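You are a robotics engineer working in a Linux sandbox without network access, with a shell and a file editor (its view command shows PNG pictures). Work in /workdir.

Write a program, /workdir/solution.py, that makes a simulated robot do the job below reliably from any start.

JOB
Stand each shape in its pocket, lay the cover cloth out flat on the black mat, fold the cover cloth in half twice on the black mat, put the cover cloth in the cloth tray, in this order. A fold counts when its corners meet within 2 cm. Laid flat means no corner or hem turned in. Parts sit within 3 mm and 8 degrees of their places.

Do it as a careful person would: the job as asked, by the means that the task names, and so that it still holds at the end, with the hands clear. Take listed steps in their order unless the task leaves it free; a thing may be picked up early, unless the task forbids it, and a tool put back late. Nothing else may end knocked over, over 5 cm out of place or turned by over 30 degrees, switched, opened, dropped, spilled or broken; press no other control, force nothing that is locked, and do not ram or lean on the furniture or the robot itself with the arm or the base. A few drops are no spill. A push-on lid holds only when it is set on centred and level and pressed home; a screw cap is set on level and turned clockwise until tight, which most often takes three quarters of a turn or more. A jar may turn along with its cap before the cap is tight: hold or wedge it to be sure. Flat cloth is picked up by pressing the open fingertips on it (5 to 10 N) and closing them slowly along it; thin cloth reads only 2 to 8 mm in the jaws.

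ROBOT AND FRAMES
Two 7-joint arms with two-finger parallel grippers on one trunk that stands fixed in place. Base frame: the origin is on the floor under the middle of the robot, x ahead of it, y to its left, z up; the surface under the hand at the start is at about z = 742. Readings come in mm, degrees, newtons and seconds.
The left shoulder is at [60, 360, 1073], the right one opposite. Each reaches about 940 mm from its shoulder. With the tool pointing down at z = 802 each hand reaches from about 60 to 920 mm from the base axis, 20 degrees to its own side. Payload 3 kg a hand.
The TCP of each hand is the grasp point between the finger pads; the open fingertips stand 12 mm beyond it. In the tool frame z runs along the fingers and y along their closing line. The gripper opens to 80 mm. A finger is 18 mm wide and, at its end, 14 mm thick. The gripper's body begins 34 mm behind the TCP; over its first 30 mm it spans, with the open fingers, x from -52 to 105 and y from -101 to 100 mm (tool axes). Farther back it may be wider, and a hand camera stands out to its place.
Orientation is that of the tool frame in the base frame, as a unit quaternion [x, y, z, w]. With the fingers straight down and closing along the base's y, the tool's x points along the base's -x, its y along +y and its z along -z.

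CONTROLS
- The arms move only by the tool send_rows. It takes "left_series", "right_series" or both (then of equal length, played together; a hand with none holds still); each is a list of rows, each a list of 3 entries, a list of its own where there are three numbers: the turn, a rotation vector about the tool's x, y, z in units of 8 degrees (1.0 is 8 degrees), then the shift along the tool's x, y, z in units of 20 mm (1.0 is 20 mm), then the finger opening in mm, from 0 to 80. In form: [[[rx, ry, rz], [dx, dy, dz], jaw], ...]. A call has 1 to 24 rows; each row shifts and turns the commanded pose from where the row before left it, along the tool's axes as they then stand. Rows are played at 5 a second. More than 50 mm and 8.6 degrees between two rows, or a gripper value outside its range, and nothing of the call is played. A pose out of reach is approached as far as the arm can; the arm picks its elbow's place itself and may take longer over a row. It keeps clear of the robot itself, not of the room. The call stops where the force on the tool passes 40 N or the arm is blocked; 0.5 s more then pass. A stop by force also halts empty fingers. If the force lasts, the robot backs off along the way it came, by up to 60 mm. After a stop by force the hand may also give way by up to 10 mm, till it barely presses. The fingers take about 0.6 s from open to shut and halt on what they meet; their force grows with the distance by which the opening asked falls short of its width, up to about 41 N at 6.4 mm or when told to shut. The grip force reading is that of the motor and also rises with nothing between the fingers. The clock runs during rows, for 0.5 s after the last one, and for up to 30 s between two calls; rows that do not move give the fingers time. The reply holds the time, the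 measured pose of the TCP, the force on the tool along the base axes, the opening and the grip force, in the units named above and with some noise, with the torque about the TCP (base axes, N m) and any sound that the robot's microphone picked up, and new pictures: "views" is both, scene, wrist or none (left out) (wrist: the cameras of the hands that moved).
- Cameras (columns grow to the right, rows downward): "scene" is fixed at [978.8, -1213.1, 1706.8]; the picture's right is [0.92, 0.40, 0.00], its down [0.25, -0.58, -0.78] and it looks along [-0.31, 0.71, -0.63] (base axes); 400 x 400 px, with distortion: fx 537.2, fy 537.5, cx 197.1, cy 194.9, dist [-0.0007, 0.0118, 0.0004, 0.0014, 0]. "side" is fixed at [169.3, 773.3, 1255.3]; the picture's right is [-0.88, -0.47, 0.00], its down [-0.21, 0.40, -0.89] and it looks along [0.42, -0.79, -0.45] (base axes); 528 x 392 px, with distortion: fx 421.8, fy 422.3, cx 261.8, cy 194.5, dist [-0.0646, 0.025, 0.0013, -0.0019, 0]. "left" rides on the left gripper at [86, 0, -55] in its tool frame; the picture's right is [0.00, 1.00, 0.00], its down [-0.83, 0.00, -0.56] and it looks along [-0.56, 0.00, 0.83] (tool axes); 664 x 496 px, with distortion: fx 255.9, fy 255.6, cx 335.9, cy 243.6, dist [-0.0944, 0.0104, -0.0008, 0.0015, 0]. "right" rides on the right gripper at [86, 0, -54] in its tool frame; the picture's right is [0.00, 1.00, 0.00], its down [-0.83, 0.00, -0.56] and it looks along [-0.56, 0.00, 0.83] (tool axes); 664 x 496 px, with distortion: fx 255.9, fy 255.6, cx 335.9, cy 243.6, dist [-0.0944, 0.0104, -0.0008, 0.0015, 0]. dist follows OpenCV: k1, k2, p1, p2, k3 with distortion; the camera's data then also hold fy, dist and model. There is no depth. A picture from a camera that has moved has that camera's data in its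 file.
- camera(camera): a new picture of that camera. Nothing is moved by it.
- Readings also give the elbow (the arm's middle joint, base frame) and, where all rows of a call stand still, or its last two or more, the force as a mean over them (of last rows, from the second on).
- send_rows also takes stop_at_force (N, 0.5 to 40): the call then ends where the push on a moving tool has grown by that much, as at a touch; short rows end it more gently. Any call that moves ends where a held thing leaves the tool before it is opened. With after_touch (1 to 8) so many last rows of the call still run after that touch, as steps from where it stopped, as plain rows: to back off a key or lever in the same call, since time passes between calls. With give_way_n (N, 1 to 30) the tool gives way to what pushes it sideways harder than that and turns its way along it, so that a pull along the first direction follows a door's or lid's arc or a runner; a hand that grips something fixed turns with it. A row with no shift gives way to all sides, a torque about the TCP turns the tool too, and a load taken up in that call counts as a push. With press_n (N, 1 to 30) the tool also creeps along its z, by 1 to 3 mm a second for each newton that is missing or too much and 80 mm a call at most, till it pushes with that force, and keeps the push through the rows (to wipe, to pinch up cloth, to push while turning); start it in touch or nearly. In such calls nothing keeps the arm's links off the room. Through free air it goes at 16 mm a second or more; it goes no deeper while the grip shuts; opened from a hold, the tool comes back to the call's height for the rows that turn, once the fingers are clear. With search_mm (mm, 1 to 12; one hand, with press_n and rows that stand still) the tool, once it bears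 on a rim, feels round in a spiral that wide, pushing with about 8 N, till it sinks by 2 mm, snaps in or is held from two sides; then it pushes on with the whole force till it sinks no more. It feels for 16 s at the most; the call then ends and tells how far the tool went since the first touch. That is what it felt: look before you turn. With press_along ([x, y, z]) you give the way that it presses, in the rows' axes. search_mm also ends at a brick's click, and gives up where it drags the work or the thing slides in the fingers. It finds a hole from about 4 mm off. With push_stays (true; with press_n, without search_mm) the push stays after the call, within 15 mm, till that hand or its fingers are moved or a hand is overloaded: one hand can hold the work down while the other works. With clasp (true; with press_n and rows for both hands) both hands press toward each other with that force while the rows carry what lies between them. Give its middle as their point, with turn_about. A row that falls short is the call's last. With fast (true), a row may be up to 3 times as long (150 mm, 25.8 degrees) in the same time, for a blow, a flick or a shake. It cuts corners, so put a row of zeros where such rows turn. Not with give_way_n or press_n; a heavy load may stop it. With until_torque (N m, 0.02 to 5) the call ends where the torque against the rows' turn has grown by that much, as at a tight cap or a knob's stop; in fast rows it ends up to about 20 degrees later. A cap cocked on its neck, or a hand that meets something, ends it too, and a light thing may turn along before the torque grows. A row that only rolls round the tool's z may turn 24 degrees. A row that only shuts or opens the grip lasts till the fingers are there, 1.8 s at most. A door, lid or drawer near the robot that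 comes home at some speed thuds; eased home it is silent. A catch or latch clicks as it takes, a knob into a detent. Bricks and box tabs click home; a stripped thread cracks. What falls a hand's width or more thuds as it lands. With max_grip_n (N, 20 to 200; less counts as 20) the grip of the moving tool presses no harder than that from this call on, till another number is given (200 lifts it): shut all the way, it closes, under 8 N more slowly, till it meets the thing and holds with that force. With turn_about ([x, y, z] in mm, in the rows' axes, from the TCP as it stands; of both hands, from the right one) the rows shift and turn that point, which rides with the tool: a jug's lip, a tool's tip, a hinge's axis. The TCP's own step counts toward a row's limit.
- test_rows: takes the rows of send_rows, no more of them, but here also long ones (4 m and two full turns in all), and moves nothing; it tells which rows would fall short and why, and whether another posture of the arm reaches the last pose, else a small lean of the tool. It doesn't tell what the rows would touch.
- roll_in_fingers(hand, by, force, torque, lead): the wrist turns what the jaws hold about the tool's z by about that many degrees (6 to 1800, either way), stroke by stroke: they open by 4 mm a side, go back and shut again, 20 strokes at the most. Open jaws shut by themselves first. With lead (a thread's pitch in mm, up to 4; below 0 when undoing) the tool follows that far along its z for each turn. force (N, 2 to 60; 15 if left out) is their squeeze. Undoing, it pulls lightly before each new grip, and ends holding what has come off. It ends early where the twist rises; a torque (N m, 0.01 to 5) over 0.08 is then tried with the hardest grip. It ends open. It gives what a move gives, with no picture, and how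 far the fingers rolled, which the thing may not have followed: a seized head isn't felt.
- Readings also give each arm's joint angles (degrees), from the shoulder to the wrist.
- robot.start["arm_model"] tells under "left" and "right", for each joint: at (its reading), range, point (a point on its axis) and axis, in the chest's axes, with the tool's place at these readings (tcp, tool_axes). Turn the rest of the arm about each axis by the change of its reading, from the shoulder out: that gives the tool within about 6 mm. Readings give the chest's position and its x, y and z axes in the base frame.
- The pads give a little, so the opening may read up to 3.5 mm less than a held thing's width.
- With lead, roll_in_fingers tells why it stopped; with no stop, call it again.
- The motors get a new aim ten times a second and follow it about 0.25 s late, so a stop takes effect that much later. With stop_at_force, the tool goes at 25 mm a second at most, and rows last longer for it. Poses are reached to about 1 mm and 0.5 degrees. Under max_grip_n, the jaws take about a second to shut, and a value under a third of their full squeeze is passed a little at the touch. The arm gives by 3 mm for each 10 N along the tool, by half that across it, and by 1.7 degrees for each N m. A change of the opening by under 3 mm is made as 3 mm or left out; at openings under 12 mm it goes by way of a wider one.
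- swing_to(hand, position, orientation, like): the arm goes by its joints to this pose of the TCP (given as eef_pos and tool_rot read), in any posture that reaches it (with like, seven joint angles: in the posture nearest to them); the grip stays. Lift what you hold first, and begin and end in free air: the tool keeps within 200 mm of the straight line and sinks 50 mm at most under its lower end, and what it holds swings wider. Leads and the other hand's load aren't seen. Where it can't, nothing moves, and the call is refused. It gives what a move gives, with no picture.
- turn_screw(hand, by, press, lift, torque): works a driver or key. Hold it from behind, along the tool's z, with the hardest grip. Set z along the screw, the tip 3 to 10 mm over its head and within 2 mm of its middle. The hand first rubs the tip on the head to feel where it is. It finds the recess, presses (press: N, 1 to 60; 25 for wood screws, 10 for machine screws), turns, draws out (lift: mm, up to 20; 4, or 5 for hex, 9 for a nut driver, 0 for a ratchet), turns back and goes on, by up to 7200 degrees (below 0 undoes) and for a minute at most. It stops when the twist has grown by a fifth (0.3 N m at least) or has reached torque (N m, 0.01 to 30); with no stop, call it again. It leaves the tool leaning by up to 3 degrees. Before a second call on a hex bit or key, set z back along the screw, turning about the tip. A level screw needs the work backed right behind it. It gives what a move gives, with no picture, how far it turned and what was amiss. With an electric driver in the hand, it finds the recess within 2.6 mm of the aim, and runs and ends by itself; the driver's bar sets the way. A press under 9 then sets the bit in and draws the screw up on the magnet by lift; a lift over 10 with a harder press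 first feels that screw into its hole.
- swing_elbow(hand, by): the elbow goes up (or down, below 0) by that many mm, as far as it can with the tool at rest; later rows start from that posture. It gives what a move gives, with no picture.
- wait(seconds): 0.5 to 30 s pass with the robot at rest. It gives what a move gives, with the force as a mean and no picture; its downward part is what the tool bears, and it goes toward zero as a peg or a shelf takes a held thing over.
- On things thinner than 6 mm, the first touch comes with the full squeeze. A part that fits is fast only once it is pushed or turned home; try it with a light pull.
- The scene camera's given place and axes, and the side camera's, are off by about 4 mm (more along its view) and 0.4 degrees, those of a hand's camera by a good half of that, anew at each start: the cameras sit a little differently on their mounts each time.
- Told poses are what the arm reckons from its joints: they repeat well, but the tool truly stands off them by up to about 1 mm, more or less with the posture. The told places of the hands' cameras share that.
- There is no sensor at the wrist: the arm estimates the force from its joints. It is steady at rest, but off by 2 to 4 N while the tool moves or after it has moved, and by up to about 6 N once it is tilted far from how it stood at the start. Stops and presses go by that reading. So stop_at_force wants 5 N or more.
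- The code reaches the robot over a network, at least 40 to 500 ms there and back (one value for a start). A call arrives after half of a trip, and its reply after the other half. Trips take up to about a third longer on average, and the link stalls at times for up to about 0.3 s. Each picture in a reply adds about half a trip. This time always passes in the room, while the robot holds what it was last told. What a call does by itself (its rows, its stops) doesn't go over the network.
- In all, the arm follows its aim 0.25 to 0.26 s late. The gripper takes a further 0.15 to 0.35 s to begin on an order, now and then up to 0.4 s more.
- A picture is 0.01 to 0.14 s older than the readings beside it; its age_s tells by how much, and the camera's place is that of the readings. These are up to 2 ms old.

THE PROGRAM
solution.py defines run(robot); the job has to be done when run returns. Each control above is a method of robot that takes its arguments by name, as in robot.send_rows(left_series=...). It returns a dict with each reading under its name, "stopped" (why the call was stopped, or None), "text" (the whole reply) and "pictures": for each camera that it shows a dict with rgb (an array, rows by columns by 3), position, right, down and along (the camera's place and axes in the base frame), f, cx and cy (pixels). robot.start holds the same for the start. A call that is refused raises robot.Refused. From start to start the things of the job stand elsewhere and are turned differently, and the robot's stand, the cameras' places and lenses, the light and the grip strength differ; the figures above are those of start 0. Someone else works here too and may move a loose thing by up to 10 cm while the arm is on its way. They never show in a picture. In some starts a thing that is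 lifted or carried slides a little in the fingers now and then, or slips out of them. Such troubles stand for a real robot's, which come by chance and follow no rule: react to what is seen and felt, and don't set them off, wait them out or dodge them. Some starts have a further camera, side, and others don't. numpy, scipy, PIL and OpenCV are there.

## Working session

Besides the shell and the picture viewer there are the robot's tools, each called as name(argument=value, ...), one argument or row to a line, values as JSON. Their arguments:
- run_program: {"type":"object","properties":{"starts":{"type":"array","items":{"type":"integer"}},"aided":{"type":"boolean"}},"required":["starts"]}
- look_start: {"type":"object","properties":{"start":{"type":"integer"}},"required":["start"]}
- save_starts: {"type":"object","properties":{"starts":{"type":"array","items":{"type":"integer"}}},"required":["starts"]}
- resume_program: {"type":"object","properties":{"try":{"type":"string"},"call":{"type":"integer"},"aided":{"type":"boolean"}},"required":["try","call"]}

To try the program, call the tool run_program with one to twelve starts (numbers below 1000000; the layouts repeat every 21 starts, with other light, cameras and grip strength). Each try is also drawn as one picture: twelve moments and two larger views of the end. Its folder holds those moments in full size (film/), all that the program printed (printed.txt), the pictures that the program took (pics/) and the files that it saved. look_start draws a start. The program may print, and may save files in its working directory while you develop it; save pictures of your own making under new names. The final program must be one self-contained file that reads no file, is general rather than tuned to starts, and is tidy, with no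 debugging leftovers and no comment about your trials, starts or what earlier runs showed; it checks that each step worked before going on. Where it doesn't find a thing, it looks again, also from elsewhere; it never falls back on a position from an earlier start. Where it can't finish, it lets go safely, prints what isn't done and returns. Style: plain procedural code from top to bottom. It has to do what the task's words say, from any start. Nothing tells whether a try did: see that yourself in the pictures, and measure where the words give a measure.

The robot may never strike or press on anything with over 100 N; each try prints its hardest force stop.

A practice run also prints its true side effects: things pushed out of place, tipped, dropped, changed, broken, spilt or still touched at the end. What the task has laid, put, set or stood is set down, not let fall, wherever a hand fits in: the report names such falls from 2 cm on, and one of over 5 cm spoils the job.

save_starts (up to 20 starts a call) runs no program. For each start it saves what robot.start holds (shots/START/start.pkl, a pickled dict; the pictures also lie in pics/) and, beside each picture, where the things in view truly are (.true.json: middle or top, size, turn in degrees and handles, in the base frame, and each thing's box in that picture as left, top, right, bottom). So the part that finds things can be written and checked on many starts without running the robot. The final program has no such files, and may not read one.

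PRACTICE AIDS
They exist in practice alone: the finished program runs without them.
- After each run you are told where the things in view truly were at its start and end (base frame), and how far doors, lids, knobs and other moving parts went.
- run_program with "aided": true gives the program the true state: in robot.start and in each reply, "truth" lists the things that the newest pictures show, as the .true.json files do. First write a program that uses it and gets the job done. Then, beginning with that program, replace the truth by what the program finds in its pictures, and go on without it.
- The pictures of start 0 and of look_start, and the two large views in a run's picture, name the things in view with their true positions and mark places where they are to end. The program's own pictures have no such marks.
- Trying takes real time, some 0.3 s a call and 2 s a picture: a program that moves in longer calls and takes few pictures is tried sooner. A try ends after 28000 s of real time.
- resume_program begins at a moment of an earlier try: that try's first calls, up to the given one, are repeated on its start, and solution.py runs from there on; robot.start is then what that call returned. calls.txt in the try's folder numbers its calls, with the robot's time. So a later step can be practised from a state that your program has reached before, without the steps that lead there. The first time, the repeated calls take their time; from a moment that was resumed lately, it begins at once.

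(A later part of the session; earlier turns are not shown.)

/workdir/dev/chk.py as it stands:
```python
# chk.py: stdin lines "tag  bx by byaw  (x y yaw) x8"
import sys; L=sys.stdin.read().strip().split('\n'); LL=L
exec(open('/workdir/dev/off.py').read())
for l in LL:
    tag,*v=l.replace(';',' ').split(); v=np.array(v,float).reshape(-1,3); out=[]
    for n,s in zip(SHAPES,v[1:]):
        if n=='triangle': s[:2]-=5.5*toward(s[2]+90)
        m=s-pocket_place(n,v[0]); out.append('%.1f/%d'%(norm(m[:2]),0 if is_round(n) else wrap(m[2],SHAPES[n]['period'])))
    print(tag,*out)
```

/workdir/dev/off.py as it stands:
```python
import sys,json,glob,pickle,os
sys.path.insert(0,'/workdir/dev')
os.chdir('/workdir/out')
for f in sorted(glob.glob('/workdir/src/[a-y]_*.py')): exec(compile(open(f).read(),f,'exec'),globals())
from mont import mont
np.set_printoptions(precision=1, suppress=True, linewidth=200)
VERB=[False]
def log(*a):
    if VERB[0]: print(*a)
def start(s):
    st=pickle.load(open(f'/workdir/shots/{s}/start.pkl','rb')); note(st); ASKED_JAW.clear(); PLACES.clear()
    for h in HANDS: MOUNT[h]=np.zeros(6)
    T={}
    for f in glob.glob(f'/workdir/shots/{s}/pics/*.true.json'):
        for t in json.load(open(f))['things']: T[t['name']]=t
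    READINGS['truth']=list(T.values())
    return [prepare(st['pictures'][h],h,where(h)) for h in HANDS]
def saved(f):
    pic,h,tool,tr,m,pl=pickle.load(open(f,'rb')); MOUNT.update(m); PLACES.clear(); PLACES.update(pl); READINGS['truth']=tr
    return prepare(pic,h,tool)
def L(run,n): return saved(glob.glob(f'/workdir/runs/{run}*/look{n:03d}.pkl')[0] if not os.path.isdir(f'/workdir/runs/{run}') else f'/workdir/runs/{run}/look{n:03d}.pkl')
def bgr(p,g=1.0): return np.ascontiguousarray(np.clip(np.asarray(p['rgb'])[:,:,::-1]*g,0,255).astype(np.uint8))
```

```bash
cd /workdir; cmp solution.py /tmp/solution_095.py && echo same; uniq -c runs/095_start115/printed.txt | head -30; timeout 20 python3 dev/chk.py <<'EOF'
110 726 286 -138; 816 325 42; 769 284 -74; 724 241 43; 682 196 -138; 773 371 67; 728 329 -138; 682 288 42; 636 245 -137
113 816 295 73; 758 216 162; 778 274 -140; 796 333 -167; 817 396 -48; 818 197 -7; 837 256 70; 855 314 73; 874 374 -106
114 777 299 128; 810 207 38; 773 256 -96; 733 305 -111; 689 349 127; 859 245 -145; 820 294 -52; 782 343 129; 743 391 -52
115 717 381 87; 681 289 -92; 685 352 -127; 688 414 -152; 693 471 -152; 743 287 95; 747 348 -93; 749 411 87; 753 472 88
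117 723 368 -94; 762 458 -95; 757 397 93; 751 334 145; 743 268 146; 701 462 107; 694 401 85; 689 340 85; 685 278 -96
121 573 254 -174; 669 232 -84; 608 227 -39; 546 220 -113; 480 216 65; 663 295 -70; 601 289 -174; 539 281 -173; 477 276 -173
EOF
```

```text
same
     18 Starting over with the cloth: a hand did not get to its place
      1 Starting over with the cloth: the cloth does not lie flat
     21 Starting over with the cloth: a hand did not get to its place
      1 Starting over with the cloth: the cloth does not lie flat
      5 Starting over with the cloth: a hand did not get to its place
      1 Starting over with the cloth: the cloth is not in the fingers
     14 Starting over with the cloth: a hand did not get to its place
      1 Starting over with the cloth: the cloth does not lie flat
     19 Starting over with the cloth: a hand did not get to its place
      1 Starting over with the cloth: the cloth does not lie flat
     20 Starting over with the cloth: a hand did not get to its place
      1 Starting over with the cloth: the cloth does not lie flat
     20 Starting over with the cloth: a hand did not get to its place
      1 Starting over with the cloth: the cloth does not lie flat
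      1 Not done: laying the cloth flat, folding it twice and putting it in the tray (the cloth is not neatly folded in the tray).
110 0.2/0 0.8/0 1.3/1 0.9/0 1.4/0 0.8/0 0.4/0 1.8/1
113 1.5/-1 0.8/0 0.9/0 0.9/-1 0.5/0 0.5/-3 1.6/0 1.5/1
114 0.4/0 1.4/0 0.8/1 2.1/-1 0.4/0 0.6/0 0.6/1 1.2/0
115 0.8/1 0.7/0 0.5/1 0.6/1 0.5/0 0.8/0 0.9/0 0.3/1
117 1.7/-1 0.9/0 1.2/-1 1.5/0 2.6/0 0.3/-1 1.2/-1 0.8/-2
121 0.9/0 1.1/0 0.6/1 1.3/-1 0.9/0 1.0/0 0.6/1 0.9/1
```

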